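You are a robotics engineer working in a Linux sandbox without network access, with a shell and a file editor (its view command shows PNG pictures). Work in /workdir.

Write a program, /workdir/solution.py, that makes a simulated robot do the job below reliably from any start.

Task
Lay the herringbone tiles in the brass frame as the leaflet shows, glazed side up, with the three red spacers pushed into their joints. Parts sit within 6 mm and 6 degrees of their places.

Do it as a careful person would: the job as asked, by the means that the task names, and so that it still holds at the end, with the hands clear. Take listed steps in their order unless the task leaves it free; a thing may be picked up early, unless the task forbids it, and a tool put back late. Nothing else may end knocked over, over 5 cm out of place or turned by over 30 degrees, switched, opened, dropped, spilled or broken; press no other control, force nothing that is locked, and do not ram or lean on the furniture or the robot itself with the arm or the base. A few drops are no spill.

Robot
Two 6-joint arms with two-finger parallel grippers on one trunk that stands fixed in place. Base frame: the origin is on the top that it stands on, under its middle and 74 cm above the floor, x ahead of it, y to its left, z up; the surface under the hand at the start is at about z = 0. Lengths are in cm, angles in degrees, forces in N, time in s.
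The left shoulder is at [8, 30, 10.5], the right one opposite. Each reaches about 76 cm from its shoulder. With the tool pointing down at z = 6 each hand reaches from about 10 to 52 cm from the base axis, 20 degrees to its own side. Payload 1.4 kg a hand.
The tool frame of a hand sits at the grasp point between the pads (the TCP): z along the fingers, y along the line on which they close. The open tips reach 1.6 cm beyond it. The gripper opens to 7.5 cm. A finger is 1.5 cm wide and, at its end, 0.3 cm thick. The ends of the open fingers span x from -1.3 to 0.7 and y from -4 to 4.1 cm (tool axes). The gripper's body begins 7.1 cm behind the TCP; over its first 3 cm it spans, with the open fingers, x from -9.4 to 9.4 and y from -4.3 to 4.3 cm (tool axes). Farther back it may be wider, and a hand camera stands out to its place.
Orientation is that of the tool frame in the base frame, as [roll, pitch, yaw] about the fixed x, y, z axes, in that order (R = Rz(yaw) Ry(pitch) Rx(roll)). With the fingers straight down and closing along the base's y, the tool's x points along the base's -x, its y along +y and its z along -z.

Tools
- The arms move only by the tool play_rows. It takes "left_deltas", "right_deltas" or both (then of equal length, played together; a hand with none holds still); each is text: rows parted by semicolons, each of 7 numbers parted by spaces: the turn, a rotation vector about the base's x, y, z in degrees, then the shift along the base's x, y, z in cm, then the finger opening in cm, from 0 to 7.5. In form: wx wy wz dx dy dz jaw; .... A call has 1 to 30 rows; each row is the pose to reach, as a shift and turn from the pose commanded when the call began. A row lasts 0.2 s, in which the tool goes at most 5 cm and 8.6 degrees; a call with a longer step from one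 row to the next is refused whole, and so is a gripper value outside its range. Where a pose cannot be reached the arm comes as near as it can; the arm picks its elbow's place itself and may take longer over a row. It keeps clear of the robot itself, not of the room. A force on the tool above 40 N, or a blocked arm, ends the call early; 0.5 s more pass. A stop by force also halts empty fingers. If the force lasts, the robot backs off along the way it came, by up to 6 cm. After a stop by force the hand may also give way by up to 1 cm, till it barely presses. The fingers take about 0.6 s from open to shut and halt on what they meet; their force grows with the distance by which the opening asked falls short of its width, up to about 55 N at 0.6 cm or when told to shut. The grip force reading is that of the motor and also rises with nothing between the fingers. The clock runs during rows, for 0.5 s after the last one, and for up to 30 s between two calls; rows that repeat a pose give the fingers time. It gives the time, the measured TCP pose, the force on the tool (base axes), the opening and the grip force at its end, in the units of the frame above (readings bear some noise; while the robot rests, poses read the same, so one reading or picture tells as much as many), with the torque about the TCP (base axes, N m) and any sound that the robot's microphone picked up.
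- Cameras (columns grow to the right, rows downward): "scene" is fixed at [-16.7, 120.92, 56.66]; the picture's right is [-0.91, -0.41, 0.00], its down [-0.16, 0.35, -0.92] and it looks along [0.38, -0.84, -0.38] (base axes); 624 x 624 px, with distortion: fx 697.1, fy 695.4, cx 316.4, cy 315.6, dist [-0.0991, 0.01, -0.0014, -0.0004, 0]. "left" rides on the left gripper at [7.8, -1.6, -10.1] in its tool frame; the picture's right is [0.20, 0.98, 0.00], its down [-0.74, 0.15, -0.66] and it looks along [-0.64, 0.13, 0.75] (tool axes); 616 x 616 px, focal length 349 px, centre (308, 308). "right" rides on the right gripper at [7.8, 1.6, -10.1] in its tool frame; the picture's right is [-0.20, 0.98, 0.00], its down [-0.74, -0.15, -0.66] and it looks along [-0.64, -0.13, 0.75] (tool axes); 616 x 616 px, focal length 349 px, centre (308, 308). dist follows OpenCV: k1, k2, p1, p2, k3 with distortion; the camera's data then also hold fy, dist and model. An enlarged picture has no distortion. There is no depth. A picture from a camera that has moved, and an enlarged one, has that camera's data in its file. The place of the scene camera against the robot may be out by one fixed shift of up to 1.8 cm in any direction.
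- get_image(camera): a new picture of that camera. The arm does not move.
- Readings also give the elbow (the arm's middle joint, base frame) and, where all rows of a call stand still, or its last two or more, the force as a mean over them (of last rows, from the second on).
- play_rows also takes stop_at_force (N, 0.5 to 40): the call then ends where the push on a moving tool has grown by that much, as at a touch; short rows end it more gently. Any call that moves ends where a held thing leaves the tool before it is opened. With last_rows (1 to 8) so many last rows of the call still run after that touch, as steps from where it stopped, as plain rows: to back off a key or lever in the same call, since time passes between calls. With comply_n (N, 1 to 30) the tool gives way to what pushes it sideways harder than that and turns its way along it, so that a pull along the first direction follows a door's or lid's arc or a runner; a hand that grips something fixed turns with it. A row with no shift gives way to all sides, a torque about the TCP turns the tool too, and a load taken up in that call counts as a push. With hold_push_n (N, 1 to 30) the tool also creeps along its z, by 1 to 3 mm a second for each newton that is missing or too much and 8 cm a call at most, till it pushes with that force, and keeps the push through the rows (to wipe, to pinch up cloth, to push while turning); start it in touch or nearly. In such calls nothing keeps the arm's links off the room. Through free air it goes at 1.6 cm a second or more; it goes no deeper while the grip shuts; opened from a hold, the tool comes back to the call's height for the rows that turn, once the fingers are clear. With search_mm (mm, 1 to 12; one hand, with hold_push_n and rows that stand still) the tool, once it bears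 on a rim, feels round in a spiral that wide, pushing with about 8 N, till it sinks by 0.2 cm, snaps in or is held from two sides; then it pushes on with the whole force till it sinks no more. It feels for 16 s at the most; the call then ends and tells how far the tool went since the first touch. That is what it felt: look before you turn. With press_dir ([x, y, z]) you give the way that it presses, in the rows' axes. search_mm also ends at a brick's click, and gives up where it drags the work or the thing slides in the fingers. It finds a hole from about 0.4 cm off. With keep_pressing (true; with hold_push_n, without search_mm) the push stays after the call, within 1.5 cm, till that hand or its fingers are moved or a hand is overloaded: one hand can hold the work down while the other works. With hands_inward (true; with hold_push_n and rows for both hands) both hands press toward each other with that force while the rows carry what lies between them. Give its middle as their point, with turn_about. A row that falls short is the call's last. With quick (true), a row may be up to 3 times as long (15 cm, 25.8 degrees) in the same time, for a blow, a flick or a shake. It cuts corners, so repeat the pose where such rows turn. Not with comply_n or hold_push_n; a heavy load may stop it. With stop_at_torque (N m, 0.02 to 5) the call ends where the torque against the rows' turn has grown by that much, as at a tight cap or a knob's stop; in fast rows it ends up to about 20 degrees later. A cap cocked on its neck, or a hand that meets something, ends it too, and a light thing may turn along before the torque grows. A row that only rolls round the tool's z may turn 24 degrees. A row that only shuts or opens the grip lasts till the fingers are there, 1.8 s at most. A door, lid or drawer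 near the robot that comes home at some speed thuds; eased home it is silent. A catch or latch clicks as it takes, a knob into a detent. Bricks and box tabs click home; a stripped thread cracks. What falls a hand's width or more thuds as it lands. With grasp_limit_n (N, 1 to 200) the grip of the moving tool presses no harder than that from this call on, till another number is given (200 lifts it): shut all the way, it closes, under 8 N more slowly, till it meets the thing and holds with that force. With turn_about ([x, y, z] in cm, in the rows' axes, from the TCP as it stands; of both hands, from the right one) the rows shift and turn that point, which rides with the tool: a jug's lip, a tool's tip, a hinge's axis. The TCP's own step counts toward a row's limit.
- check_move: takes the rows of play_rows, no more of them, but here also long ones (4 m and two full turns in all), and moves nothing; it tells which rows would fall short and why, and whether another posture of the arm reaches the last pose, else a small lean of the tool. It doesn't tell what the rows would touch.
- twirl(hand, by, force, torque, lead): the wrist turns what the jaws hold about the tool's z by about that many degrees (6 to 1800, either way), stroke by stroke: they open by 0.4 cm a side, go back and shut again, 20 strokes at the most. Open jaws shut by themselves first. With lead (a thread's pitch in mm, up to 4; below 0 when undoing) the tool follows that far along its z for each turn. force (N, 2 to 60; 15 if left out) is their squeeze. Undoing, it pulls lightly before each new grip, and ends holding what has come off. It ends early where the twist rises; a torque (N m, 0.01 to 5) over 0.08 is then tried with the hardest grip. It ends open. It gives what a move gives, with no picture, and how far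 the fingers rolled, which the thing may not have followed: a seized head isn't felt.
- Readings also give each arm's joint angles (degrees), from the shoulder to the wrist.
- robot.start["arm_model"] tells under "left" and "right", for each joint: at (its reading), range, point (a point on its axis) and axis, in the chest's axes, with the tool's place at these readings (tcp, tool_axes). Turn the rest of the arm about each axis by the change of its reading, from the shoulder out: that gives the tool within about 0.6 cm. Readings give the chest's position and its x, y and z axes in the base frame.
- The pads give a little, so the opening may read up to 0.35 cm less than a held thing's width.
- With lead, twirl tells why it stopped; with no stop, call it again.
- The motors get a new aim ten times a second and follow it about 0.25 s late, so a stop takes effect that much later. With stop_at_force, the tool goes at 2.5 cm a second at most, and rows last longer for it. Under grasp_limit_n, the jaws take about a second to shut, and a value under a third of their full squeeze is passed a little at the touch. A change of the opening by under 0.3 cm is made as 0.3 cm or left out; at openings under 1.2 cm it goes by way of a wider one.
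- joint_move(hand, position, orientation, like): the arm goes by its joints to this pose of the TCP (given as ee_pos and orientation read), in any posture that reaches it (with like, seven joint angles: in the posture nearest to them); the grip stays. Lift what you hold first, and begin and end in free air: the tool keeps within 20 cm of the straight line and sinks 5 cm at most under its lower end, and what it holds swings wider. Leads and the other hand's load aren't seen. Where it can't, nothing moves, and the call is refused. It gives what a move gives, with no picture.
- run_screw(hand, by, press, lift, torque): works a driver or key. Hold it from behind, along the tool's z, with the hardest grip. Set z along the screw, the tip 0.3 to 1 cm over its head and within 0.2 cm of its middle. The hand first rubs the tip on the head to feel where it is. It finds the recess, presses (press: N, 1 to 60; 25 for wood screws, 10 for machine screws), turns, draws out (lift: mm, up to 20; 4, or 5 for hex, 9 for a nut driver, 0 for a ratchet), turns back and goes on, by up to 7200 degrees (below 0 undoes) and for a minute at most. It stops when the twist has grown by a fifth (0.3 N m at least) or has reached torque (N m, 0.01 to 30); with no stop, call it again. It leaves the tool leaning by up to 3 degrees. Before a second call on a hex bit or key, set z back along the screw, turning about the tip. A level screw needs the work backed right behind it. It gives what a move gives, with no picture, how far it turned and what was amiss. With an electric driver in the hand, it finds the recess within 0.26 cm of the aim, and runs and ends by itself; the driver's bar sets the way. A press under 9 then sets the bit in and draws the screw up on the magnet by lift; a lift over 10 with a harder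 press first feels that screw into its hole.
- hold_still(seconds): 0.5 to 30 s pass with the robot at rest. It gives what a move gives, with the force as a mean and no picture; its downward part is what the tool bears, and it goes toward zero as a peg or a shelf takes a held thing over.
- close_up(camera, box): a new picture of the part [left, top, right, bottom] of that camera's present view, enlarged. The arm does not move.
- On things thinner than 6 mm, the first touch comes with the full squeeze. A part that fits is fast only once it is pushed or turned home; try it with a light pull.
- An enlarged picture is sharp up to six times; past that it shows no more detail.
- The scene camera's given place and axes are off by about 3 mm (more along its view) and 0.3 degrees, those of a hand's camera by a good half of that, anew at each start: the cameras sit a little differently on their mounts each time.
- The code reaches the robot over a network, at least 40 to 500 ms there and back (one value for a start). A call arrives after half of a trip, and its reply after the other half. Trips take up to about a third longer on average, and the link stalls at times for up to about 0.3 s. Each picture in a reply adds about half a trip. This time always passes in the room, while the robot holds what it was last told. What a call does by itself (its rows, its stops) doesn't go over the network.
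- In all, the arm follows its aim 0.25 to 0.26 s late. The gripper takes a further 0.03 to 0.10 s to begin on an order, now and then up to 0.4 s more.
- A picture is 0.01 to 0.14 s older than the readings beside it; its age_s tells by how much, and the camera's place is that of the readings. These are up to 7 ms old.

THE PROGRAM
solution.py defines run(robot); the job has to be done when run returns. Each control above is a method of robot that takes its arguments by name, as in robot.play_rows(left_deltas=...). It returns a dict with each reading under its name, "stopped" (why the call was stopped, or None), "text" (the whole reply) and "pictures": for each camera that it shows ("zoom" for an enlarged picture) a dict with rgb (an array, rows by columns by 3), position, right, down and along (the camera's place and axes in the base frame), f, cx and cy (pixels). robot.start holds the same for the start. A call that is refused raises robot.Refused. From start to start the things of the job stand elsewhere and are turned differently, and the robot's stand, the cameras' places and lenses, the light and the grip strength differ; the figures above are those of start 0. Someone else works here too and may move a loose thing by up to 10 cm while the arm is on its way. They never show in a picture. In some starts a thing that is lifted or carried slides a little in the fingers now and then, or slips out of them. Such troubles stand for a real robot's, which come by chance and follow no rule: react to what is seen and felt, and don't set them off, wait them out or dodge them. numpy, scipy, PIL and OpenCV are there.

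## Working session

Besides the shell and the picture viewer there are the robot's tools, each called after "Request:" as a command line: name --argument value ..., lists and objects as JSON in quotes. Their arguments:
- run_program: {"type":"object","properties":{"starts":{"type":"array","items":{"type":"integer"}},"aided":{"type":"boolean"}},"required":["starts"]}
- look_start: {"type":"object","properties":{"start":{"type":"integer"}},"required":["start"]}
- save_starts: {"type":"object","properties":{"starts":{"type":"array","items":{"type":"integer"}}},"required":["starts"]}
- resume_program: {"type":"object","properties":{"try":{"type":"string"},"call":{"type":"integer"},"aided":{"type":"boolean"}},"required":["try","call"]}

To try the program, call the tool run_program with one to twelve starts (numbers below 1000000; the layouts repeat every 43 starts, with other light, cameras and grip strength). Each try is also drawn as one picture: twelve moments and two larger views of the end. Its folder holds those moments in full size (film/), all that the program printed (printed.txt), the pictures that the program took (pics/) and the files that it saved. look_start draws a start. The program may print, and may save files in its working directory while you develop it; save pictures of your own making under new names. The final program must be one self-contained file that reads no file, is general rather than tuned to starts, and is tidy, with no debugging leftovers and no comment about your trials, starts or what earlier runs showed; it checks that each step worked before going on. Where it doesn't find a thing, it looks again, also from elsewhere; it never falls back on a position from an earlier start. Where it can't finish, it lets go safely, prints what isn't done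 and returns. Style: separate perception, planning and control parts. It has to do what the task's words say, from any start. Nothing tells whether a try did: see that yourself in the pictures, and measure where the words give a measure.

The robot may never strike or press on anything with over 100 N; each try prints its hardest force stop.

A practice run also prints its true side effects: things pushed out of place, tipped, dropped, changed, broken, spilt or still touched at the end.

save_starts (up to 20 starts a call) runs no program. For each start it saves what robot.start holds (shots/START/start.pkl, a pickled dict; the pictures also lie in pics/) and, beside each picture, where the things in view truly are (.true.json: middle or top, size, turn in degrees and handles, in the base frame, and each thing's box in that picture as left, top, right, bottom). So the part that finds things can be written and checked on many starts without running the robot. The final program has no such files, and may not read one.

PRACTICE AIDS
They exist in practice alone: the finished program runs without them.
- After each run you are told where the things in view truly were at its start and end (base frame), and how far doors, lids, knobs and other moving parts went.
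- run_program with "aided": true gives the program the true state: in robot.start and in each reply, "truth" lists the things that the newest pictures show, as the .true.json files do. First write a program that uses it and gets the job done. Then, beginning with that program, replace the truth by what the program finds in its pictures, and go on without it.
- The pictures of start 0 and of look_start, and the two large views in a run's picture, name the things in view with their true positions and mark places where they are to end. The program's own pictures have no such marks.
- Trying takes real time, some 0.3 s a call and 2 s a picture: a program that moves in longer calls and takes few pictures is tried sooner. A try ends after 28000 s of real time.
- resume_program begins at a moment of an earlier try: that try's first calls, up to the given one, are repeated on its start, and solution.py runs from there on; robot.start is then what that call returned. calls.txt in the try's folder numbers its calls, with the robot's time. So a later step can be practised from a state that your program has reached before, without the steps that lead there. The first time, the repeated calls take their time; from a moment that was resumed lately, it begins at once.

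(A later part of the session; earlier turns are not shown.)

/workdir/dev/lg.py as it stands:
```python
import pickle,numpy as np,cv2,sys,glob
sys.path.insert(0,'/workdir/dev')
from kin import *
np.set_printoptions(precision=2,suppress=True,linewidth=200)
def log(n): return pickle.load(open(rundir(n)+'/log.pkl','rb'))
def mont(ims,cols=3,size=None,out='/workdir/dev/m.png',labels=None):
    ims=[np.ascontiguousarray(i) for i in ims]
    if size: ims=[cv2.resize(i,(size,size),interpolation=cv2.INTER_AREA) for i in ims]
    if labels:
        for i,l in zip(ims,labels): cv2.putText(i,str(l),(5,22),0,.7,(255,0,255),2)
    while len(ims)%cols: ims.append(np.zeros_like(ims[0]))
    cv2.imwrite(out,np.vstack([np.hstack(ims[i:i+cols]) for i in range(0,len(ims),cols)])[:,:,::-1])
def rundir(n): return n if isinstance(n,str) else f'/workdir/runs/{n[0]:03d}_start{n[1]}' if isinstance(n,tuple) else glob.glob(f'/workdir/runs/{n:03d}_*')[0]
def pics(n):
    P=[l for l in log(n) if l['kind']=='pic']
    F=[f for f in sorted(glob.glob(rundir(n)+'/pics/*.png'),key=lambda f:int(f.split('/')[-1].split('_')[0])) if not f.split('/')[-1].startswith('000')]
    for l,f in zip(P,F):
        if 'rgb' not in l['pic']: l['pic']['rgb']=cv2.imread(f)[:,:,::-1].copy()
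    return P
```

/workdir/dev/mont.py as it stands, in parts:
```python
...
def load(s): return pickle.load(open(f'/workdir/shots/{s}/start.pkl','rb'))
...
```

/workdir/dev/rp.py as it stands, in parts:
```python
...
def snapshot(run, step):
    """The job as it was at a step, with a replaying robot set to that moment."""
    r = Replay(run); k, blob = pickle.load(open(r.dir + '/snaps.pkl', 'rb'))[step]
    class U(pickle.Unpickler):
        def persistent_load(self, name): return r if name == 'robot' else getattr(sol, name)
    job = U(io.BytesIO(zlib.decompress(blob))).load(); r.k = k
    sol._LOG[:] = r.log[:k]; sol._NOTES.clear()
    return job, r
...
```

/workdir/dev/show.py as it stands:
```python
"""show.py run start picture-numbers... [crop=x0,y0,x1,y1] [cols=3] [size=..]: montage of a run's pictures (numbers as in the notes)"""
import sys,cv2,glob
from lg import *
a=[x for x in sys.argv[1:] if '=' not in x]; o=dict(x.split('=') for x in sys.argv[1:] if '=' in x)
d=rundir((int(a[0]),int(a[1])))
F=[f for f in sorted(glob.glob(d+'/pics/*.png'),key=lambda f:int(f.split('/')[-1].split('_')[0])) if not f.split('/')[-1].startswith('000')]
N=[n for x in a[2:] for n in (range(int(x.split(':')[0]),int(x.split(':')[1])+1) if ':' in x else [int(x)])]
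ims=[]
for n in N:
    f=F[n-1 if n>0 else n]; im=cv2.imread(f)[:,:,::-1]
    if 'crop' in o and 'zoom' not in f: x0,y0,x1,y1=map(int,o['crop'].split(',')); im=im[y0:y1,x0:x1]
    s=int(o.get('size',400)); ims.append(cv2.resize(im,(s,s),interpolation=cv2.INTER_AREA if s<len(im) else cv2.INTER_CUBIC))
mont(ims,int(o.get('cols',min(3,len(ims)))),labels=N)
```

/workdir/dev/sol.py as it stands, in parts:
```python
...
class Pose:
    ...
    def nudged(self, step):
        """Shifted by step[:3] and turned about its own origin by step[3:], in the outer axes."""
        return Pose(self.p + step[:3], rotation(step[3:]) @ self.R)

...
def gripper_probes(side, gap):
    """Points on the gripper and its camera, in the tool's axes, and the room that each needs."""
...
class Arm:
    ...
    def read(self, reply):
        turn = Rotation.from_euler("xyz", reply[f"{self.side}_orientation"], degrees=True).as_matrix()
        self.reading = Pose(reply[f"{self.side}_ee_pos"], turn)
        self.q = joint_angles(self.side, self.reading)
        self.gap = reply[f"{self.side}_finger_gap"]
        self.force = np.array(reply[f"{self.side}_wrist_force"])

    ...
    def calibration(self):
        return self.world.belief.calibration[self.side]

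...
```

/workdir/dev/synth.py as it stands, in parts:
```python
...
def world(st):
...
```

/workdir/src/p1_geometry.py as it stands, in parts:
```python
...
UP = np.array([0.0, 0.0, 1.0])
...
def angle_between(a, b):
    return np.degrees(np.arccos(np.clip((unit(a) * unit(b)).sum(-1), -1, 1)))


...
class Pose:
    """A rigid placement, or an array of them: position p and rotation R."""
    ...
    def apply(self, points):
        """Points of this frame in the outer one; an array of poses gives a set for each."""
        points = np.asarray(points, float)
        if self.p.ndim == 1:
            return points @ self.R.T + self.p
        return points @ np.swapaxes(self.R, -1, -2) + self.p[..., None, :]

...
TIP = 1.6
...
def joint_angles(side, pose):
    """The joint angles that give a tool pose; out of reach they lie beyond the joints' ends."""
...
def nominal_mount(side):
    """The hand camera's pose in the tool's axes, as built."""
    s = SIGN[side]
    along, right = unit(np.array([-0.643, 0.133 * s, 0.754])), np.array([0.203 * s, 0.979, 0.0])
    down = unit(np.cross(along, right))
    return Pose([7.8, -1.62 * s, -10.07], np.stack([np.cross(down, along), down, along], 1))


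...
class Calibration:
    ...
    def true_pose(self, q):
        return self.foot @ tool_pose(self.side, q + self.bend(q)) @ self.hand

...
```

```bash
cd /workdir/dev; sed -n '/^\[67 p28\] FETCH/,/^\[186 /p' ../runs/020_start42/notes.txt | cut -c1-200; sed -n '/^\[321 p105\] SETBACK/,/^\[435 /p' ../runs/020_start42/notes.txt | cut -c1-200 | head -50;  OMP_NUM_THREADS=1 python show.py 20 42 29:40 size=400 cols=4
```

```text
[67 p28] FETCH square teal tile [61.1   4.02  1.1 ] [55.6  13.54  1.1 ] -6.093499561573363
[87 p31] slide: down [-1.59  0.61  0.1 ] [ 2.28  5.01 -0.16] [-1.31  0.35 -2.83] [ 0.4 -0.5  3.9]
[87 p31] slide [-5.53  9.59 -0.   -0.    0.    0.  ] [-1.31  0.35 -2.83] [ 0.4 -0.5  3.9] [61.13  3.95  1.1 ] [ 1.41 -0.75 -0.21]
[89 p32] slide [-4.38  8.09 -0.    0.    0.    0.  ] [-1.4   0.82 -2.98] [ 6.7 -2.8  4. ] [59.98  5.45  1.1 ] [ 1.31 -0.71 -0.25]
[91 p33] slide [-3.45  6.16 -0.    0.    0.    0.  ] [-1.51  0.57 -2.73] [ 2.2 -1.5  4.2] [59.06  7.38  1.1 ] [ 1.31 -0.72 -0.31]
[93 p34] slide [-2.08  4.59 -0.    0.    0.    0.  ] [-1.24  0.67 -1.66] [ 1.2 -2.2  1.3] [57.68  8.95  1.1 ] [ 1.33 -0.73 -1.25]
[95 p35] slide [-1.25  3.29 -0.    0.    0.    0.  ] [-1.27  1.12 -2.03] [ 3.2 -1.7  1.1] [56.85 10.25  1.1 ] [ 1.33 -0.72 -1.28]
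[97 p36] slide [-0.69  1.92 -0.    0.    0.    0.  ] [-1.46  1.54 -2.38] [ 1.9 -2.1  2.3] [56.29 11.62  1.1 ] [ 1.32 -0.72 -1.29]
[99 p37] slide [-0.02  0.03 -0.    0.    0.    0.  ] [-1.56  1.44 -2.32] [ 0.7 -2.5  0.8] [55.63 13.51  1.1 ] [ 1.32 -0.71 -1.26]
[106 p39] SETBACK the square teal tile doesn't show where it was
[107 p39] STEP 4
[107 p39] FETCH square teal tile [63.27 -5.43  1.1 ] [52.94 -9.19  1.1 ] -3.1895064000502646
[118 p41] slide: down [-1.17  0.8   0.03] [2.89 4.22 0.13] [-0.97  0.51 -3.45] [-0.8  1.2  2.7]
[118 p41] slide [-10.34  -3.74   0.     0.     0.     0.  ] [-0.97  0.51 -3.45] [-0.8  1.2  2.7] [63.28 -5.45  1.1 ] [ 0.06 -1.32 -0.13]
[120 p42] slide [-10.03  -3.38   0.     0.     0.     0.  ] [-1.51  0.22 -3.66] [ 3.4 -1.4  3.5] [62.96 -5.81  1.1 ] [-0.91 -0.45  0.08]
[124 p43] STEP 5
[124 p43] FETCH square teal tile [63.91 -6.41  1.1 ] [ 53.58 -10.17   1.1 ] -7.219100721069735
[135 p45] slide: down [-1.65 -0.6   0.09] [-2.1   4.83 -0.05] [-1.43 -0.59 -2.65] [1.9 0.8 3. ]
[135 p45] slide [-10.31  -3.68  -0.     0.     0.     0.  ] [-1.43 -0.59 -2.65] [1.9 0.8 3. ] [63.89 -6.49  1.1 ] [ 1.38 -0.91 -0.18]
[137 p46] slide [-8.69 -2.76  0.    0.    0.    0.  ] [-1.99 -0.51 -2.93] [9.  3.9 3.9] [62.27 -7.41  1.1 ] [ 1.3  -0.95 -0.13]
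[139 p47] slide [-5.81 -1.53  0.    0.    0.    0.  ] [-1.03  0.01 -1.8 ] [4.  2.3 3.5] [59.39 -8.64  1.1 ] [ 1.36 -1.   -1.08]
[141 p48] slide [-4.94 -1.25  0.    0.    0.    0.  ] [-2.07 -0.24 -2.14] [4.1 0.4 2. ] [58.52 -8.92  1.1 ] [ 1.34 -0.99 -1.11]
[143 p49] slide [-3.28 -0.87  0.    0.    0.    0.  ] [-2.32 -0.4  -2.41] [3.7 0.7 1.4] [56.85 -9.3   1.1 ] [ 1.34 -0.98 -1.1 ]
[145 p50] slide [-1.42 -0.35  0.    0.    0.    0.  ] [-2.37 -0.44 -2.29] [2.6 0.1 1.9] [55.   -9.82  1.1 ] [ 1.34 -0.98 -1.08]
[147 p51] slide [0.16 0.1  0.   0.   0.   0.  ] [-2.2  -0.39 -2.15] [ 4.   0.4 -0.4] [ 53.42 -10.27   1.1 ] [ 1.34 -0.99 -1.04]
[154 p53] SETBACK the square teal tile doesn't show where it was
[154 p53] STEP 6
[154 p53] FETCH square teal tile [61.47  3.77  1.1 ] [55.97 13.29  1.1 ] -5.468737640436358
[167 p55] slide: down [-1.19  0.69  0.08] [1.76 3.61 0.08] [-0.97  0.44 -2.64] [-7.2  4.1  2.8]
[167 p55] slide [-5.46  9.52 -0.    0.    0.    0.  ] [-0.97  0.44 -2.64] [-7.2  4.1  2.8] [61.43  3.77  1.1 ] [ 1.03 -0.78 -0.16]
[169 p56] slide [-4.64  7.84 -0.    0.    0.    0.  ] [-1.36  0.74 -2.89] [ 2.3 -1.1  3.2] [60.6   5.45  1.1 ] [ 0.92 -0.75 -0.24]
[171 p57] slide [-2.87  5.79 -0.    0.    0.    0.  ] [-0.78  0.35 -1.62] [-2.3  0.8  5.7] [58.84  7.5   1.1 ] [ 0.96 -0.77 -1.26]
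[173 p58] slide [-2.25  4.86 -0.    0.    0.    0.  ] [-1.07  1.12 -2.09] [ 2.3 -3.   1.8] [58.22  8.43  1.1 ] [ 0.96 -0.77 -1.2 ]
[175 p59] slide [-1.56  3.41 -0.    0.    0.    0.  ] [-1.27  1.39 -2.42] [ 2.2 -1.4  0.9] [57.53  9.88  1.1 ] [ 0.95 -0.76 -1.21]
[177 p60] slide [-0.68  1.67 -0.    0.    0.    0.  ] [-1.3   1.37 -2.3 ] [-3.8 -0.5  0.9] [56.64 11.63  1.1 ] [ 0.95 -0.76 -1.22]
[179 p61] slide [ 0.04  0.02 -0.    0.    0.    0.  ] [-1.33  1.32 -2.23] [ 2.2 -2.3  1.3] [55.93 13.27  1.1 ] [ 0.95 -0.76 -1.18]
[186 p63] SETBACK the square teal tile doesn't show where it was
[321 p105] SETBACK the square teal tile doesn't show where it was
[321 p105] STEP 13
[321 p105] FETCH square teal tile [63.61  2.87  1.1 ] [55.19  9.94  1.1 ] -6.500104536149008
[323 p105] SETBACK the left arm stopped (stopped in row 8 (left hand): the force on the tool passed its limit at 72 N (the readings are from after the stop); the commanded pose is now the measured one
[324 p105] STEP 14
[324 p105] FETCH square teal tile [63.61  2.87  1.1 ] [55.19  9.94  1.1 ] -4.994993314924169
[330 p106] SETBACK the square teal tile doesn't show where it was
[330 p106] STEP 15
[330 p106] FETCH square teal tile [62.53  3.28  1.1 ] [56.4   8.42  1.1 ] -4.983779420438198
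[344 p108] slide: down [-1.38  0.7   0.03] [2.   4.26 0.32] [-1.32  0.82 -2.93] [ 4.1 -2.   3.3]
[344 p108] slide [-6.11  5.11  0.    0.    0.   -0.  ] [-1.32  0.82 -2.93] [ 4.1 -2.   3.3] [62.52  3.31  1.1 ] [ 1.24 -0.77 -0.13]
[346 p109] slide [-4.15  3.6   0.    0.    0.    0.  ] [-1.25  0.73 -2.99] [0.  0.1 3. ] [60.55  4.83  1.1 ] [ 1.25 -0.68 -0.19]
[348 p110] slide [-2.13  2.3   0.    0.    0.    0.  ] [-0.88  0.7  -1.79] [ 2.2 -1.3  2.1] [58.54  6.12  1.1 ] [ 1.29 -0.7  -1.15]
[350 p111] slide [-1.06  1.22  0.    0.    0.    0.  ] [-1.18  1.   -2.17] [ 2.7 -2.7  1.2] [57.46  7.21  1.1 ] [ 1.28 -0.69 -1.17]
[352 p112] slide [-0.16  0.25  0.    0.    0.    0.  ] [-1.35  1.19 -2.48] [ 2.5 -1.3  0.5] [56.56  8.17  1.1 ] [ 1.28 -0.69 -1.2 ]
[359 p114] SETBACK the square teal tile doesn't show where it was
[359 p114] STEP 16
[359 p114] FETCH square teal tile [64.83 -5.79  1.1 ] [54.49 -9.55  1.1 ] -5.152982570615223
[370 p116] slide: down [-0.89  0.58  0.11] [2.38 4.13 0.17] [-0.72  0.6  -3.54] [ 0.9 -0.7  4. ]
[370 p116] slide [-10.35  -3.72  -0.     0.     0.     0.  ] [-0.72  0.6  -3.54] [ 0.9 -0.7  4. ] [64.84 -5.83  1.1 ] [ 0.1  -0.98 -0.22]
[372 p117] slide [-9.73 -3.08  0.   -0.    0.    0.  ] [-1.7   0.13 -3.79] [ 4.4 -0.5  2. ] [64.22 -6.47  1.1 ] [-0.1  -0.44  0.02]
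[374 p118] slide [-7.79 -2.46  0.   -0.    0.    0.  ] [-1.61  0.1  -3.58] [ 3.5 -1.4  2. ] [62.29 -7.09  1.1 ] [-0.12 -0.42  0.01]
[376 p119] slide [-5.97 -1.64  0.    0.    0.    0.  ] [-1.61  0.28 -3.48] [ 3.2 -0.4  2.4] [60.46 -7.91  1.1 ] [-0.14 -0.4   0.01]
[378 p120] slide [-4.29 -1.13 -0.    0.    0.    0.  ] [-1.57  0.28 -3.41] [ 4.6 -2.   2.8] [58.78 -8.42  1.1 ] [-0.23 -0.29  0.04]
[380 p121] slide [-2.34 -0.51 -0.    0.    0.    0.  ] [-1.51  0.34 -3.22] [ 3.1 -1.1  2.8] [56.83 -9.04  1.1 ] [-0.26 -0.26  0.03]
[382 p122] slide [-0.51  0.08 -0.    0.    0.    0.  ] [-1.54  0.46 -3.2 ] [ 5.1 -3.4  0.9] [55.   -9.63  1.1 ] [-0.31 -0.21  0.04]
[386 p123] STEP 17
[391 p124] plan square teal tile [ 55.73 -10.16   1.1 ] 0 right 24.0 6.4 1.64 True [ 42.38 -16.47   3.11] 1.6
[394 p124] pick: first [-0.08 -0.1  -0.41] [-0.07  0.13 -0.24] [ 0.2 -0.1  0.4]
[398 p124] pick: down [-0.03 -0.15 -0.1 ] [-0.13  0.05 -0.18] [ 9.1  3.2 -0.5]
[399 p124] pick: shut [-0.   -0.08 -0.12] [-0.23  0.25 -0.14] 4.68
[403 p125] held True [ 0.01 -0.05  1.23] [ 0.22 24.1   0.46] residual [-0.06  0.02 -0.03 -0.1   0.15  0.02]
[405 p126] held True [-0.   -0.06  1.26] [ 0.16 24.02  0.36] residual [-0.04 -0.04  0.02 -0.13  0.08  0.  ]
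[405 p126] lay: align 3.85 [ 0.11  0.09 -0.39] [0.15 0.16 0.39] [ 0.23  0.12 -0.  ]
[409 p127] held True [ 0.01 -0.05  1.25] [ 0.36 23.94  0.37] residual [-0.06  0.01  0.02 -0.13  0.12  0.1 ]
[409 p127] lay: align 3.85 [-0.06 -0.12 -0.03] [ 0.16  0.18 -0.15] [ 0.01 -0.    0.15]
[413 p128] held True [ 0.   -0.05  1.26] [ 0.26 23.95  0.39] residual [-0.09  0.09  0.01 -0.11  0.11  0.16]
[413 p128] lay: align 3.85 [ 0.05 -0.17  0.01] [-0.31 -0.13 -0.07] [ 0.26 -0.11  0.47]
[417 p129] held True [ 0.01 -0.05  1.24] [ 0.41 24.04  0.52] residual [-0.08  0.04  0.02 -0.17  0.09  0.1 ]
[417 p129] lay: align 3.85 [ 0.11  0.17 -0.  ] [-0.03 -0.41  0.48] [ 0.24 -0.05  0.45]
[422 p130] held True [ 0.01 -0.06  1.25] [ 0.06 24.03  0.45] residual [-0.02 -0.04  0.02 -0.12  0.03 -0.05]
[422 p130] lay: align 2.65 [-0.11  0.03 -0.37] [-0.6   0.34  0.01] [ 0.11 -0.01 -0.04]
[426 p131] held True [ 0.02 -0.05  1.24] [ 0.03 23.88  0.23] residual [-0.02 -0.07  0.   -0.07  0.1  -0.13]
[426 p131] lay: align 2.65 [-0.09 -0.01 -0.17] [ 0.1   0.14 -0.19] [ 0.14 -0.    0.16]
[430 p132] held True [ 0.01 -0.05  1.25] [ 0.26 23.95  0.32] residual [-0.04 -0.02  0.02 -0.06  0.03 -0.  ]
[430 p132] lay: align 2.65 [ 0.03 -0.01  0.08] [ 0.13 -0.07  0.22] [0.15 0.02 0.31]
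[435 p133] PLACED square teal tile [ 0.04  0.05  0.01 -0.05 -0.09 -0.29]
```

View /workdir/dev/m.png

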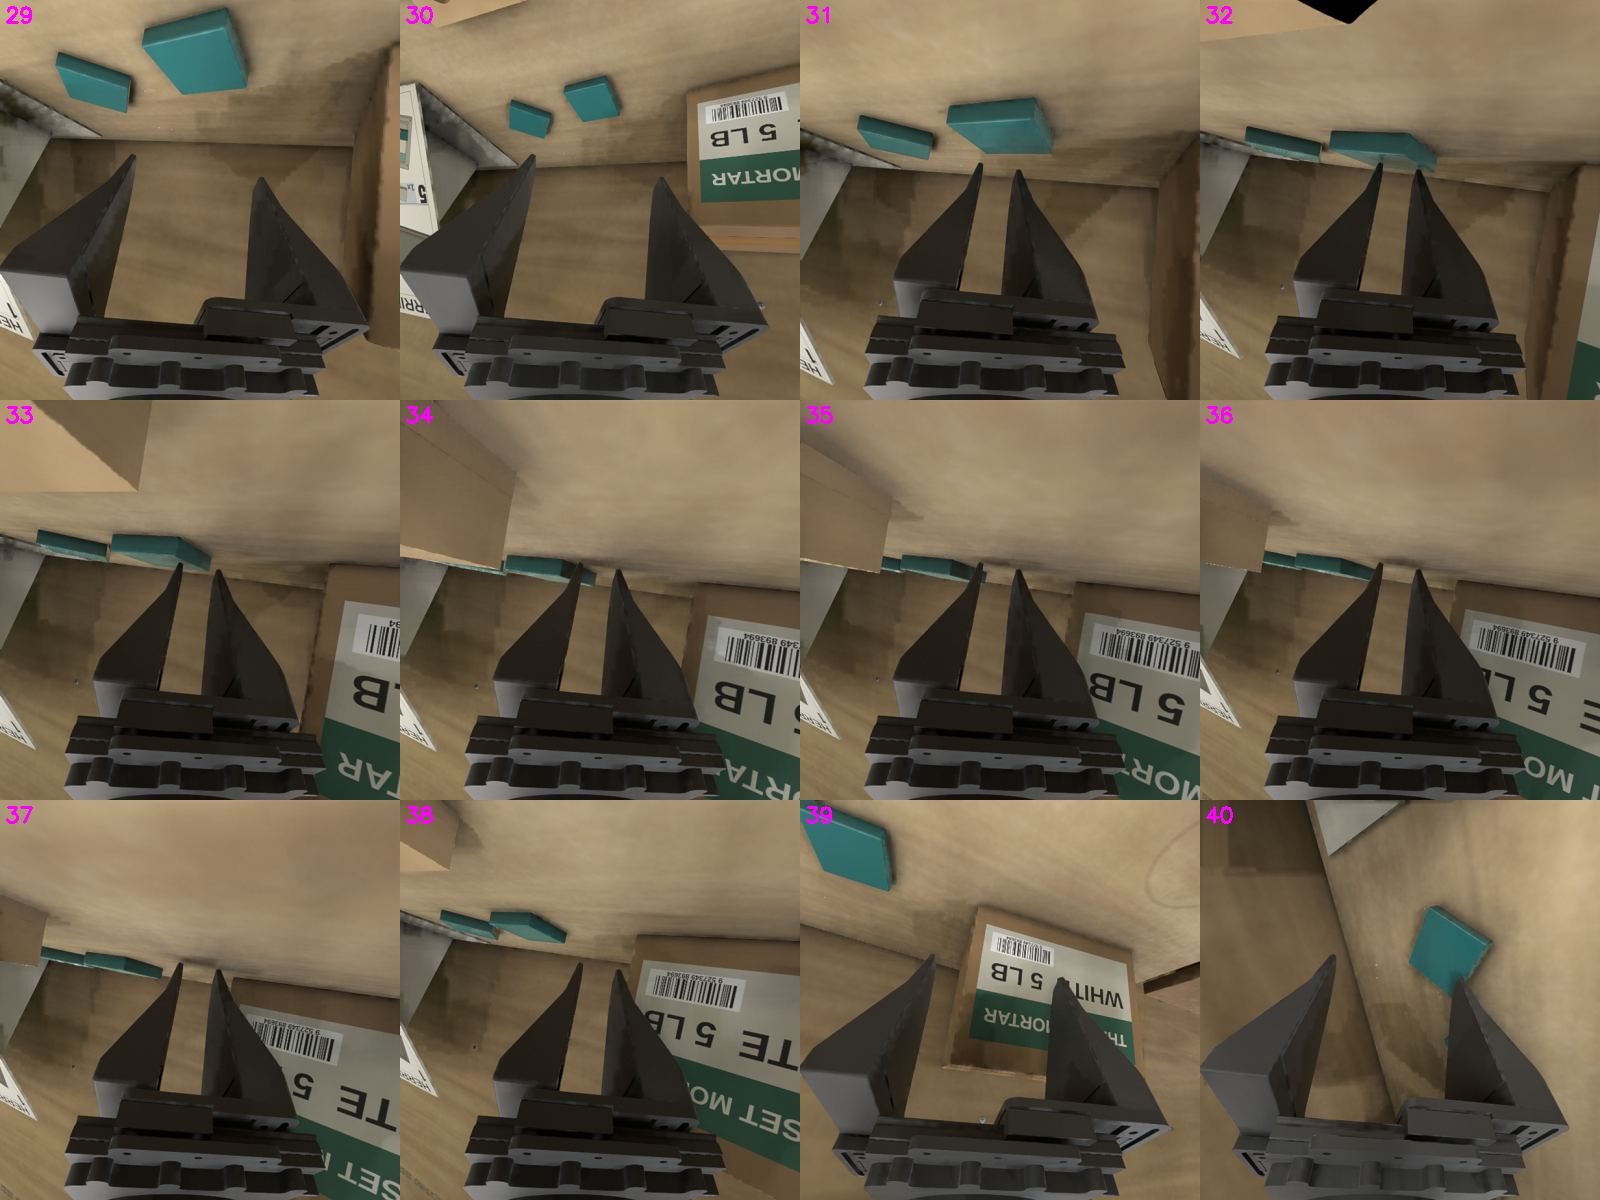

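```bash
cd /workdir/dev; cat > t37.py <<'EOF'
"""run start step a b: true tool poses of logged calls a..b with the calibration of a step"""
import sys
from rp import *
np.set_printoptions(precision=2,suppress=True,linewidth=200)
run,st,step,a,b=map(int,sys.argv[1:6])
job,r=snapshot((run,st),step)
for k in range(a,b):
    n,kw,rep=r.log[k]
    if n!='play_rows': continue
    side='left' if 'left_deltas' in kw else 'right'
    rd=Pose(rep[side+'_ee_pos'],Rotation.from_euler('xyz',rep[side+'_orientation'],degrees=True).as_matrix())
    q=joint_angles(side,rd); t=job.world.belief.calibration[side].true_pose(q)
    cam=t@nominal_mount(side); probes=t.apply(gripper_probes(side,2.0)[0][-18:])
    print(k+1,side,'tip',t.apply(UP*TIP),'lean %.1f roll %.1f'%(angle_between(t.R[:,2],-UP),np.degrees(np.arcsin(t.R[2,1]))),'cam',cam.p,'low %.2f'%probes[:,2].min(),'F',rep[side+'_wrist_force'],'q',q.round(),rep['stopped'])
EOF
export OMP_NUM_THREADS=1; python t37.py 20 42 4 78 100; echo; python t37.py 20 42 14 312 325; echo;  python t37.py 20 42 17 364 378; grep -a -A14 FETCH ../runs/020_start10/notes.txt | cut -c1-150
```

```text
79 left tip [62.26  4.18  6.88] lean 44.6 roll -0.3 cam [49.14  8.61  9.72] low 7.34 F [7.5, -3.4, 1.9] q [27. 48. 54. 27. 91.  2.] None
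80 left tip [62.12  4.17  6.06] lean 44.1 roll -0.4 cam [49.04  8.61  9.02] low 6.64 F [1.2, -0.5, 0.1] q [27. 48. 55. 26. 91.  2.] None
81 left tip [61.9   3.58  2.83] lean 44.0 roll -0.0 cam [48.8   7.97  5.81] low 3.45 F [-1.8, 1.1, -0.3] q [28. 49. 61. 20. 92.  2.] None
83 left tip [61.46  3.75  1.68] lean 43.9 roll -0.0 cam [48.37  8.13  4.69] low 2.32 F [3.2, -1.4, -1.1] q [28. 49. 65. 17. 92.  2.] None
84 left tip [61.47  3.8   1.68] lean 43.9 roll -0.0 cam [48.37  8.18  4.69] low 2.32 F [2.1, 0.1, -1.0] q [28. 49. 65. 17. 92.  2.] None
85 left tip [61.56  3.8   1.58] lean 44.3 roll 0.0 cam [48.44  8.17  4.49] low 2.13 F [3.8, -1.8, 0.9] q [28. 48. 65. 16. 92.  2.] None
86 left tip [62.44  3.38  1.44] lean 47.4 roll -0.0 cam [49.2   7.81  3.61] low 1.22 F [2.2, 0.0, 2.0] q [28. 49. 68. 11. 92.  2.] None
87 left tip [63.05  3.15  1.39] lean 49.4 roll 0.0 cam [49.74  7.6   3.05] low 0.66 F [0.4, -0.5, 3.9] q [28. 49. 69.  7. 92.  2.] None
88 left tip [61.9   4.64  1.42] lean 50.2 roll -0.5 cam [48.59  9.17  2.92] low 0.47 F [6.7, -2.8, 4.0] q [27. 44. 77.  2. 91.  2.] None
90 left tip [60.97  6.57  1.36] lean 50.1 roll -0.4 cam [47.66 11.06  2.87] low 0.43 F [2.2, -1.5, 4.2] q [25. 41. 84. -0. 90.  1.] None
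92 left tip [59.59  8.13  0.4 ] lean 49.1 roll -0.5 cam [46.35 12.75  2.16] low -0.26 F [1.2, -2.2, 1.3] q [24. 38. 90. -3. 88. -1.] None
94 left tip [58.76  9.4   0.39] lean 50.0 roll -0.8 cam [45.55 14.16  1.95] low -0.49 F [3.2, -1.7, 1.1] q [22. 35. 95. -6. 86. -2.] None
96 left tip [58.2  10.74  0.4 ] lean 50.9 roll -1.3 cam [45.03 15.67  1.75] low -0.74 F [1.9, -2.1, 2.3] q [21. 33. 99. -9. 84. -3.] None
98 left tip [57.53 12.62  0.44] lean 51.1 roll -1.4 cam [44.37 17.59  1.74] low -0.76 F [0.7, -2.5, 0.8] q [ 19.  31. 103. -10.  82.  -4.] None
100 left tip [57.7  12.54  0.33] lean 52.2 roll -1.7 cam [44.56 17.63  1.37] low -1.19 F [-4.8, 1.4, 4.1] q [ 18.  31. 104. -12.  81.  -4.] None

313 left tip [58.37 13.09  0.43] lean 49.6 roll -1.1 cam [45.21 17.96  2.09] low -0.34 F [2.6, -2.5, 3.1] q [18. 33. 99. -7. 83. -5.] None
315 left tip [58.72 12.96  0.39] lean 50.8 roll -1.1 cam [45.55 17.88  1.75] low -0.73 F [1.5, -0.2, 4.2] q [ 18.  33. 100.  -9.  82.  -5.] None
316 left tip [58.63 12.91  0.55] lean 50.6 roll -1.2 cam [45.48 17.88  1.97] low -0.51 F [-1.9, 0.4, 0.1] q [18. 33. 99. -8. 82. -5.] None
317 left tip [58.53 12.94  4.32] lean 50.3 roll -1.3 cam [45.38 17.88  5.81] low 3.35 F [0.0, -0.5, -1.0] q [18. 29. 95. -0. 82. -5.] None
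319 left tip [55.52 14.7  12.95] lean 30.5 roll 0.4 cam [46.68 23.88 19.05] low 16.87 F [-10.0, 2.2, -5.1] q [ 16.  46.  36.  68.  73. -34.] None
320 left tip [55.42 14.82 12.55] lean 29.7 roll -0.3 cam [46.68 23.97 18.84] low 16.66 F [-9.3, 1.9, -4.4] q [ 16.  47.  35.  69.  73. -34.] None
322 left tip [55.29 14.76 12.75] lean 29.7 roll -0.2 cam [46.55 23.91 19.04] low 16.86 F [-5.7, 1.4, -3.3] q [ 16.  47.  35.  69.  73. -34.] None
323 left tip [56.67  8.63  1.56] lean 20.9 roll -1.2 cam [46.   13.03  9.71] low 7.68 F [-1.5, 1.3, -5.7] q [25. 62. 30. 61. 88. -4.] stopped in row 8 (left hand): the force on the tool passed its limit at 72 N (the readings are from after the stop); the commanded pose is now the measured one
324 left tip [55.77  9.01  1.69] lean 18.8 roll -1.4 cam [45.39 13.26 10.28] low 8.30 F [10.4, -4.4, -1.7] q [25. 63. 29. 65. 88. -4.] stopped in row 3 (left hand): the force on the tool passed its limit at 54 N (the readings are from after the stop); the commanded pose is now the measured one
325 left tip [25.3  29.4  16.31] lean 7.1 roll -0.7 cam [16.08 28.2  26.95] low 25.32 F [2.1, -1.3, 2.5] q [  4. -13. 102.  78.  91.   2.] None

366 left tip [65.61 -6.28  2.36] lean 49.7 roll -49.7 cam [54.85 -8.89 11.14] low 8.92 F [2.8, -2.0, 0.1] q [30. 62. 50. 12. 89. 89.] None
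367 left tip [65.61 -6.22  2.79] lean 49.9 roll -49.9 cam [54.83 -8.83 11.54] low 9.32 F [4.5, -2.0, -0.5] q [29. 61. 50. 13. 89. 89.] None
368 left tip [65.51 -6.15  2.26] lean 49.8 roll -49.8 cam [54.74 -8.77 11.02] low 8.81 F [1.9, -0.8, 0.0] q [29. 61. 51. 11. 89. 89.] None
369 left tip [66.2  -6.52  2.12] lean 53.0 roll -53.0 cam [55.   -8.86 10.4 ] low 8.18 F [0.8, -0.7, 0.5] q [29. 62. 53.  6. 88. 89.] None
370 left tip [66.52 -6.79  2.05] lean 54.8 roll -54.8 cam [55.09 -8.95 10.06] low 7.84 F [0.9, -0.7, 4.0] q [29. 62. 54.  3. 88. 89.] None
371 left tip [65.38 -7.18  2.12] lean 56.4 roll -56.4 cam [53.78 -9.51  9.85] low 7.63 F [4.4, -0.5, 2.0] q [31. 58. 63. -4. 90. 90.] None
373 left tip [63.4  -7.8   2.09] lean 56.0 roll -56.0 cam [ 51.86 -10.13   9.9 ] low 7.67 F [3.5, -1.4, 2.0] q [32. 55. 69. -6. 92. 91.] None
375 left tip [61.55 -8.62  2.08] lean 55.9 roll -55.9 cam [ 50.   -10.97   9.88] low 7.65 F [3.2, -0.4, 2.4] q [34. 52. 75. -9. 93. 92.] None
377 left tip [59.62 -9.2   2.12] lean 55.9 roll -55.9 cam [ 48.08 -11.57   9.92] low 7.70 F [4.6, -2.0, 2.8] q [ 36.  49.  80. -11.  95.  93.] None
[174 p48] FETCH square teal tile [62.11 43.63  1.1 ] [54.11 43.63  1.1 ] -3.9914093221963287
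[184 p50] slide: down [-1.26 -0.1   0.09] [-0.36  3.92 -0.04] [-1.03 -0.21 -2.53] [3.4 0.9 6.1]
[184 p50] slide [-8.04  0.05  0.    0.   -0.   -0.  ] [-1.03 -0.21 -2.53] [3.4 0.9 6.1] [62.14 43.59  1.1 ] [ 0.23 -1.16 -0.16]
[186 p51] slide [-6.9  -0.04 -0.    0.    0.    0.  ] [-2.2  -0.31 -2.73] [3.8 1.  2.8] [61.   43.68  1.1 ] [ 0.06 -1.13 -0.18]
[188 p52] slide [-4.81  0.19 -0.    0.    0.    0.  ] [-2.1  -0.16 -2.56] [3.4 0.8 3.4] [58.91 43.44  1.1 ] [ 0.07 -1.13 -0.15]
[190 p53] slide [-2.74  0.19 -0.    0.    0.    0.  ] [-2.02 -0.17 -2.39] [2.4 0.9 3. ] [56.84 43.44  1.1 ] [ 0.07 -1.14 -0.12]
[192 p54] slide [-1.99 -0.   -0.    0.    0.    0.  ] [-2.05 -0.21 -2.25] [ 3.3 -0.7  2.3] [56.1  43.63  1.1 ] [-0.14  0.05  0.04]
[194 p55] slide [ 0.07  0.02 -0.   -0.    0.   -0.  ] [-1.96 -0.23 -2.03] [ 3.2 -0.2  2.6] [54.03 43.61  1.1 ] [-0.17  0.04  0.03]
[198 p56] STEP 8
[201 p57] plan square teal tile [54.62 43.45  1.1 ] 0 left 40.0 6.4 4.83 False [38.   46.    1.15] 9.0
[205 p57] pick: first [-0.03 -0.04 -0.24] [ 0.09  0.08 -0.02] [-0.7  0.9  1.2]
[206 p57] pick: down [ 0.02 -0.01  0.05] [-0.25 -0.07 -0.07] [0.  1.6 0.8]
[207 p57] pick: shut [-0.01  0.01  0.06] [-0.21  0.21 -0.28] 4.7
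[211 p58] held True [-0.79  0.03  1.89] [-31.5   31.66 -86.2 ] residual [ 0.07 -0.08 -0.08 -0.08 -0.07 -0.16]
[217 p59] STAGED square teal tile [38.07 46.17  1.1 ] 0.01
```

```bash
cd /workdir/dev; cat > t38.py <<'EOF'
import glob,re,pickle,numpy as np
from sol import *
np.set_printoptions(precision=1,suppress=True,linewidth=200)
num=lambda s:np.array(s.split(),float)
for d in sorted(glob.glob('../runs/01[5-9]_*')+glob.glob('../runs/02*')):
    try: L=open(d+'/notes.txt').read().splitlines(); log=pickle.load(open(d+'/log.pkl','rb'))[1]
    except Exception: continue
    for i,l in enumerate(L):
        if 'FETCH' in l and i+1<len(L) and 'slide: down' in L[i+1]:
            k=int(L[i+1][1:].split()[0]); n,kw,rep=log[k-1]
            if n!='play_rows': continue
            side='left' if 'left_deltas' in kw else 'right'
            R=Rotation.from_euler('xyz',rep[side+'_orientation'],degrees=True).as_matrix()
            p0=num(re.findall(r'\[([-\d. ]+)\]',l)[0]); name=' '.join(l.split()[3:6])
            nxt=next((m for m in L[i+2:] if name in m and ('plan' in m or 'FETCH' in m)),None)
            p1=num(re.findall(r'\[([-\d. ]+)\]',nxt)[0]) if nxt else p0*np.nan
            print(d[8:],name,p0[:2],'lean %.0f roll %.0f'%(angle_between(R[:,2],-UP),np.degrees(np.arcsin(R[2,1]))),'moved',(p1-p0)[:2])
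r=pickle.load(open('../runs/020_start42/log.pkl','rb'))[1]
for k in (321,322,323): print(r[k][1], r[k][2]['left_ee_pos'], r[k][2]['left_orientation'], r[k][2]['left_joint angles'])
EOF
OMP_NUM_THREADS=1 python t38.py | cut -c1-900
```

```text
016_start3 long teal tile [ 38.2 -29.2] lean 9 roll 3 moved [ 2.9 -2.7]
016_start3 long teal tile [ 41.1 -31.9] lean 2 roll -1 moved [-10.4   7.1]
017_start2 long teal tile [27.8 75.3] lean 25 roll 0 moved [-0.2 -0.4]
017_start2 long teal tile [27.6 74.9] lean 24 roll -0 moved [-1.4 -3.1]
018_start10 square teal tile [62.2 43.5] lean 40 roll 2 moved [-3.3  0.6]
018_start10 square teal tile [59.  44.1] lean 30 roll 1 moved [-4.3 -1.3]
018_start16 long teal tile [60.6 12.4] lean 38 roll -2 moved [-0.4  0.5]
018_start16 long teal tile [60.2 12.9] lean 37 roll -2 moved [-0.6  0.2]
018_start16 long teal tile [59.6 13.2] lean 37 roll -2 moved [-0.4  0.5]
018_start16 long teal tile [59.1 13.6] lean 37 roll -2 moved [-0.5  0.5]
018_start16 long teal tile [58.7 14.1] lean 37 roll -2 moved [-0.4  0.3]
018_start16 long teal tile [58.2 14.5] lean 37 roll -2 moved [0.  0.5]
018_start16 long teal tile [58.3 15. ] lean 27 roll -2 moved [-0.4  0.4]
018_start16 long teal tile [57.8 15.4] lean 37 roll -2 moved [-0.   0.5]
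018_start16 long teal tile [57.8 15.9] lean 36 roll -2 moved [0.  0.4]
018_start16 long teal tile [57.8 16.3] lean 36 roll -2 moved [0.1 0.8]
018_start16 long teal tile [57.9 17.1] lean 37 roll -2 moved [-0.3  0.4]
018_start16 long teal tile [57.6 17.5] lean 37 roll -2 moved [-0.2  0.5]
018_start16 long teal tile [57.4 18. ] lean 37 roll -2 moved [-0.3  0.5]
018_start16 long teal tile [57.1 18.5] lean 38 roll -2 moved [-0.2  0.5]
018_start16 long teal tile [56.9 19.1] lean 37 roll -2 moved [-0.2  0.6]
018_start16 long teal tile [56.6 19.7] lean 37 roll -2 moved [-0.2  0.5]
018_start16 long teal tile [56.4 20.2] lean 37 roll -2 moved [-0.3  0.3]
018_start16 long teal tile [56.1 20.5] lean 26 roll -2 moved [-0.4  1.2]
018_start16 long teal tile [55.7 21.7] lean 26 roll -2 moved [-0.6  0.6]
018_start16 long teal tile [55.1 22.3] lean 26 roll -2 moved [-0.5  0.5]
018_start16 long teal tile [54.6 22.8] lean 27 roll -2 moved [-0.6  0.5]
018_start16 long teal tile [54.1 23.2] lean 26 roll -2 moved [-0.7  0.4]
019_start10 square teal tile [62.3 43.4] lean 42 roll 4 moved [0.6 0.3]
019_start10 square teal tile [62.9 43.7] lean 41 roll 4 moved [0.8 0.3]
019_start10 square teal tile [63.7 44. ] lean 42 roll 4 moved [nan nan]
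019_start36 square teal tile [62.  53.1] lean 40 roll 4 moved [-5.7 -5.1]
019_start7 square teal tile [66.5 -2.4] lean 61 roll 60 moved [-7.9 -7.3]
020_start10 square teal tile [62.1 43.6] lean 42 roll 4 moved [-7.5 -0.2]
020_start12 square teal tile [64.2 20.9] lean 41 roll 1 moved [-6.3  6.9]
020_start14 long teal tile [ 7.9 11. ] lean 4 roll -4 moved [ 1.6 -1. ]
020_start14 long teal tile [ 9.5 10. ] lean 4 roll -4 moved [nan nan]
020_start42 square teal tile [61.1  4. ] lean 56 roll -1 moved [ 2.2 -9.4]
020_start42 square teal tile [63.3 -5.4] lean 56 roll -56 moved [ 0.6 -1. ]
020_start42 square teal tile [63.9 -6.4] lean 49 roll 1 moved [-2.4 10.2]
020_start42 square teal tile [61.5  3.8] lean 54 roll -1 moved [ 2.6 -9.9]
020_start42 square teal tile [64.  -6.1] lean 49 roll 1 moved [-2.3  9.7]
020_start42 square teal tile [61.8  3.6] lean 55 roll -0 moved [ 2.6 -9.6]
020_start42 square teal tile [64.3 -6. ] lean 49 roll 1 moved [-2.4  9.5]
020_start42 square teal tile [62.   3.5] lean 55 roll -0 moved [ 1.6 -0.6]
020_start42 square teal tile [62.5  3.3] lean 55 roll -0 moved [ 2.3 -9.1]
020_start42 square teal tile [64.8 -5.8] lean 61 roll -61 moved [-9.1 -4.4]
020_start42 square teal tile [62.9  3. ] lean 48 roll 48 moved [0.6 1.2]
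020_start42 square teal tile [63.6  4.3] lean 55 roll -0 moved [ 0.8 -0.2]
020_start42 square teal tile [64.3  4.1] lean 54 roll 54 moved [-7.5  7.5]
{'left_deltas': '0.000 0.000 0.000 0.000 0.000 0.000 2.000'} [56.36, 12.95, 15.45] [175.6, 33.1, 124.2] [16.0, 46.8, 0.0, 34.5, 69.4, 73.1, -34.0]
{'left_deltas': '0.903 3.357 0.082 -0.994 0.371 -0.208 2.000; 2.818 10.045 0.085 -3.624 1.122 -0.457 2.000; 2.919 8.797 5.480 -2.172 -0.645 -1.791 2.000; 1.751 5.955 11.731 -0.140 -2.983 -3.268 2.000; -0.324 3.121 17.737 1.698 -5.401 -4.684 2.000; -3.205 0.394 23.468 3.352 -7.885 -6.040 2.000; -6.865 -2.476 28.245 4.933 -10.253 -7.107 2.000; -11.438 -7.806 27.930 7.200 -11.383 -6.316 2.000; -13.721 -10.473 27.746 8.333 -11.947 -5.920 2.000'} [57.52, 6.04, 4.36] [179.7, 26.5, 150.3] [24.7, 62.2, 0.0, 30.1, 61.3, 88.1, -4.5]
{'left_deltas': '-0.016 -0.035 0.000 -0.031 0.015 0.904 2.000; -0.032 -0.070 0.000 -0.061 0.031 1.808 2.000; -0.032 -0.070 0.000 -0.061 0.031 1.808 2.000'} [56.7, 6.42, 4.43] [179.8, 24.3, 150.4] [24.7, 62.6, 0.0, 28.5, 64.6, 88.2, -4.4]
```

```bash
cd /workdir/dev; cat > t39.py <<'EOF'
import pickle,glob
from sol import *
np.set_printoptions(precision=1,suppress=True,linewidth=200)
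r=pickle.load(open('../runs/020_start42/log.pkl','rb'))[1]
rep=r[321][2]; P=Pose(rep['left_ee_pos'],Rotation.from_euler('xyz',rep['left_orientation'],degrees=True).as_matrix())
for row in r[322][1]['left_deltas'].split(';'):
    v=np.array(row.split(),float); Q=P.nudged(np.r_[v[3:6],v[:3]]); print(Q.p,joint_angles('left',Q))
print(r[322][2]['text'][:900] if 'text' in r[322][2] else r[322][2].keys())
print(open('../runs/020_start42/calls.txt').read().splitlines()[320:326])
# fastest joints per row in all runs
import collections
for d in sorted(glob.glob('../runs/020_*')):
    st,log=pickle.load(open(d+'/log.pkl','rb')); last=st; big=[]; low=[]
    for k,(n,kw,rep) in enumerate(log):
        if n=='play_rows' and 'refused' not in rep:
            side='left' if 'left_deltas' in kw else 'right'
            P=Pose(last[side+'_ee_pos'],Rotation.from_euler('xyz',last[side+'_orientation'],degrees=True).as_matrix())
            Q=np.array([joint_angles(side,P)]+[joint_angles(side,P.nudged(np.r_[v[3:6],v[:3]])) for v in [np.array(row.split(),float) for row in kw[side+'_deltas'].split(';')]])
            big.append(np.abs(np.diff(Q,axis=0)).max(0)); low.append(Q[:,2].min()); last=rep
    big=np.array(big); print(d[8:],np.sort(big[:,1:4].max(1))[-8:],np.sort(low)[:8])
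EOF
OMP_NUM_THREADS=1 python t39.py
```

```text
[55.4 13.3 15.2] [ 16.   49.7  28.5  76.   73.1 -34. ]
[52.7 14.1 15. ] [ 16.   53.6  19.8  87.8  73.1 -34. ]
[54.2 12.3 13.7] [ 18.   57.3  16.4  84.6  76.6 -27.1]
[56.2 10.  12.2] [ 20.4  59.3  17.2  77.2  80.5 -19.4]
[58.1  7.5 10.8] [ 22.6  61.   18.6  69.7  84.3 -11.9]
[59.7  5.1  9.4] [24.7 63.1 19.3 62.6 87.9 -4.8]
[61.3  2.7  8.3] [26.4 65.  20.2 55.5 90.9  1.2]
[63.6  1.6  9.1] [26.4 62.5 27.  44.2 90.9  1.2]
[64.7  1.   9.5] [26.4 62.2 28.7 39.3 90.9  1.2]
dict_keys(['stopped', 'time_s', 'left_ee_pos', 'left_orientation', 'left_wrist_force', 'left_wrist_torque', 'left_finger_gap', 'left_finger_force', 'left_joint angles', 'left_elbow', 'right_ee_pos', 'right_orientation', 'right_wrist_force', 'right_wrist_torque', 'right_finger_gap', 'right_finger_force', 'right_joint angles', 'right_elbow', "left joints allow a turn about the tool's z of", 'chest position', 'chest axes', 'stops so far', 'stopped in row 8 (left hand)', 'truth', 'pictures'])
['321 425.2 s get_image', '322 427.1 s play_rows', '323 429.4 s play_rows', '324 430.5 s play_rows', '325 434.2 s play_rows', '326 437.4 s play_rows']
020_start10 [ 7.5  8.1  8.1  9.2 10.  11.2 11.9 13.3] [25.7 39.5 39.7 46.2 46.4 46.7 50.4 51.4]
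020_start12 [ 7.1  7.6  7.8  8.   8.   9.4 10.5 11.9] [35.2 36.3 43.1 43.1 47.7 47.9 48.3 48.9]
020_start14 [ 6.1  6.9  7.3  7.3  7.4  7.6  9.4 10.1] [38.8 39.8 39.8 40.5 40.9 40.9 41.2 41.2]
020_start15 [ 8.5  8.5  8.8  9.1  9.5  9.7 11.3 13.4] [50.7 54.4 54.9 54.9 57.2 57.5 57.5 57.8]
020_start20 [ 7.6  7.7  9.   9.1  9.3  9.6 11.2 13.1] [39.6 39.6 39.9 40.9 43.9 44.1 44.2 45. ]
020_start42 [12.2 12.8 13.3 13.9 14.9 15.  16.1 18.9] [14.4 16.4 24.7 25.  28.7 29.2 30.8 31.3]
```

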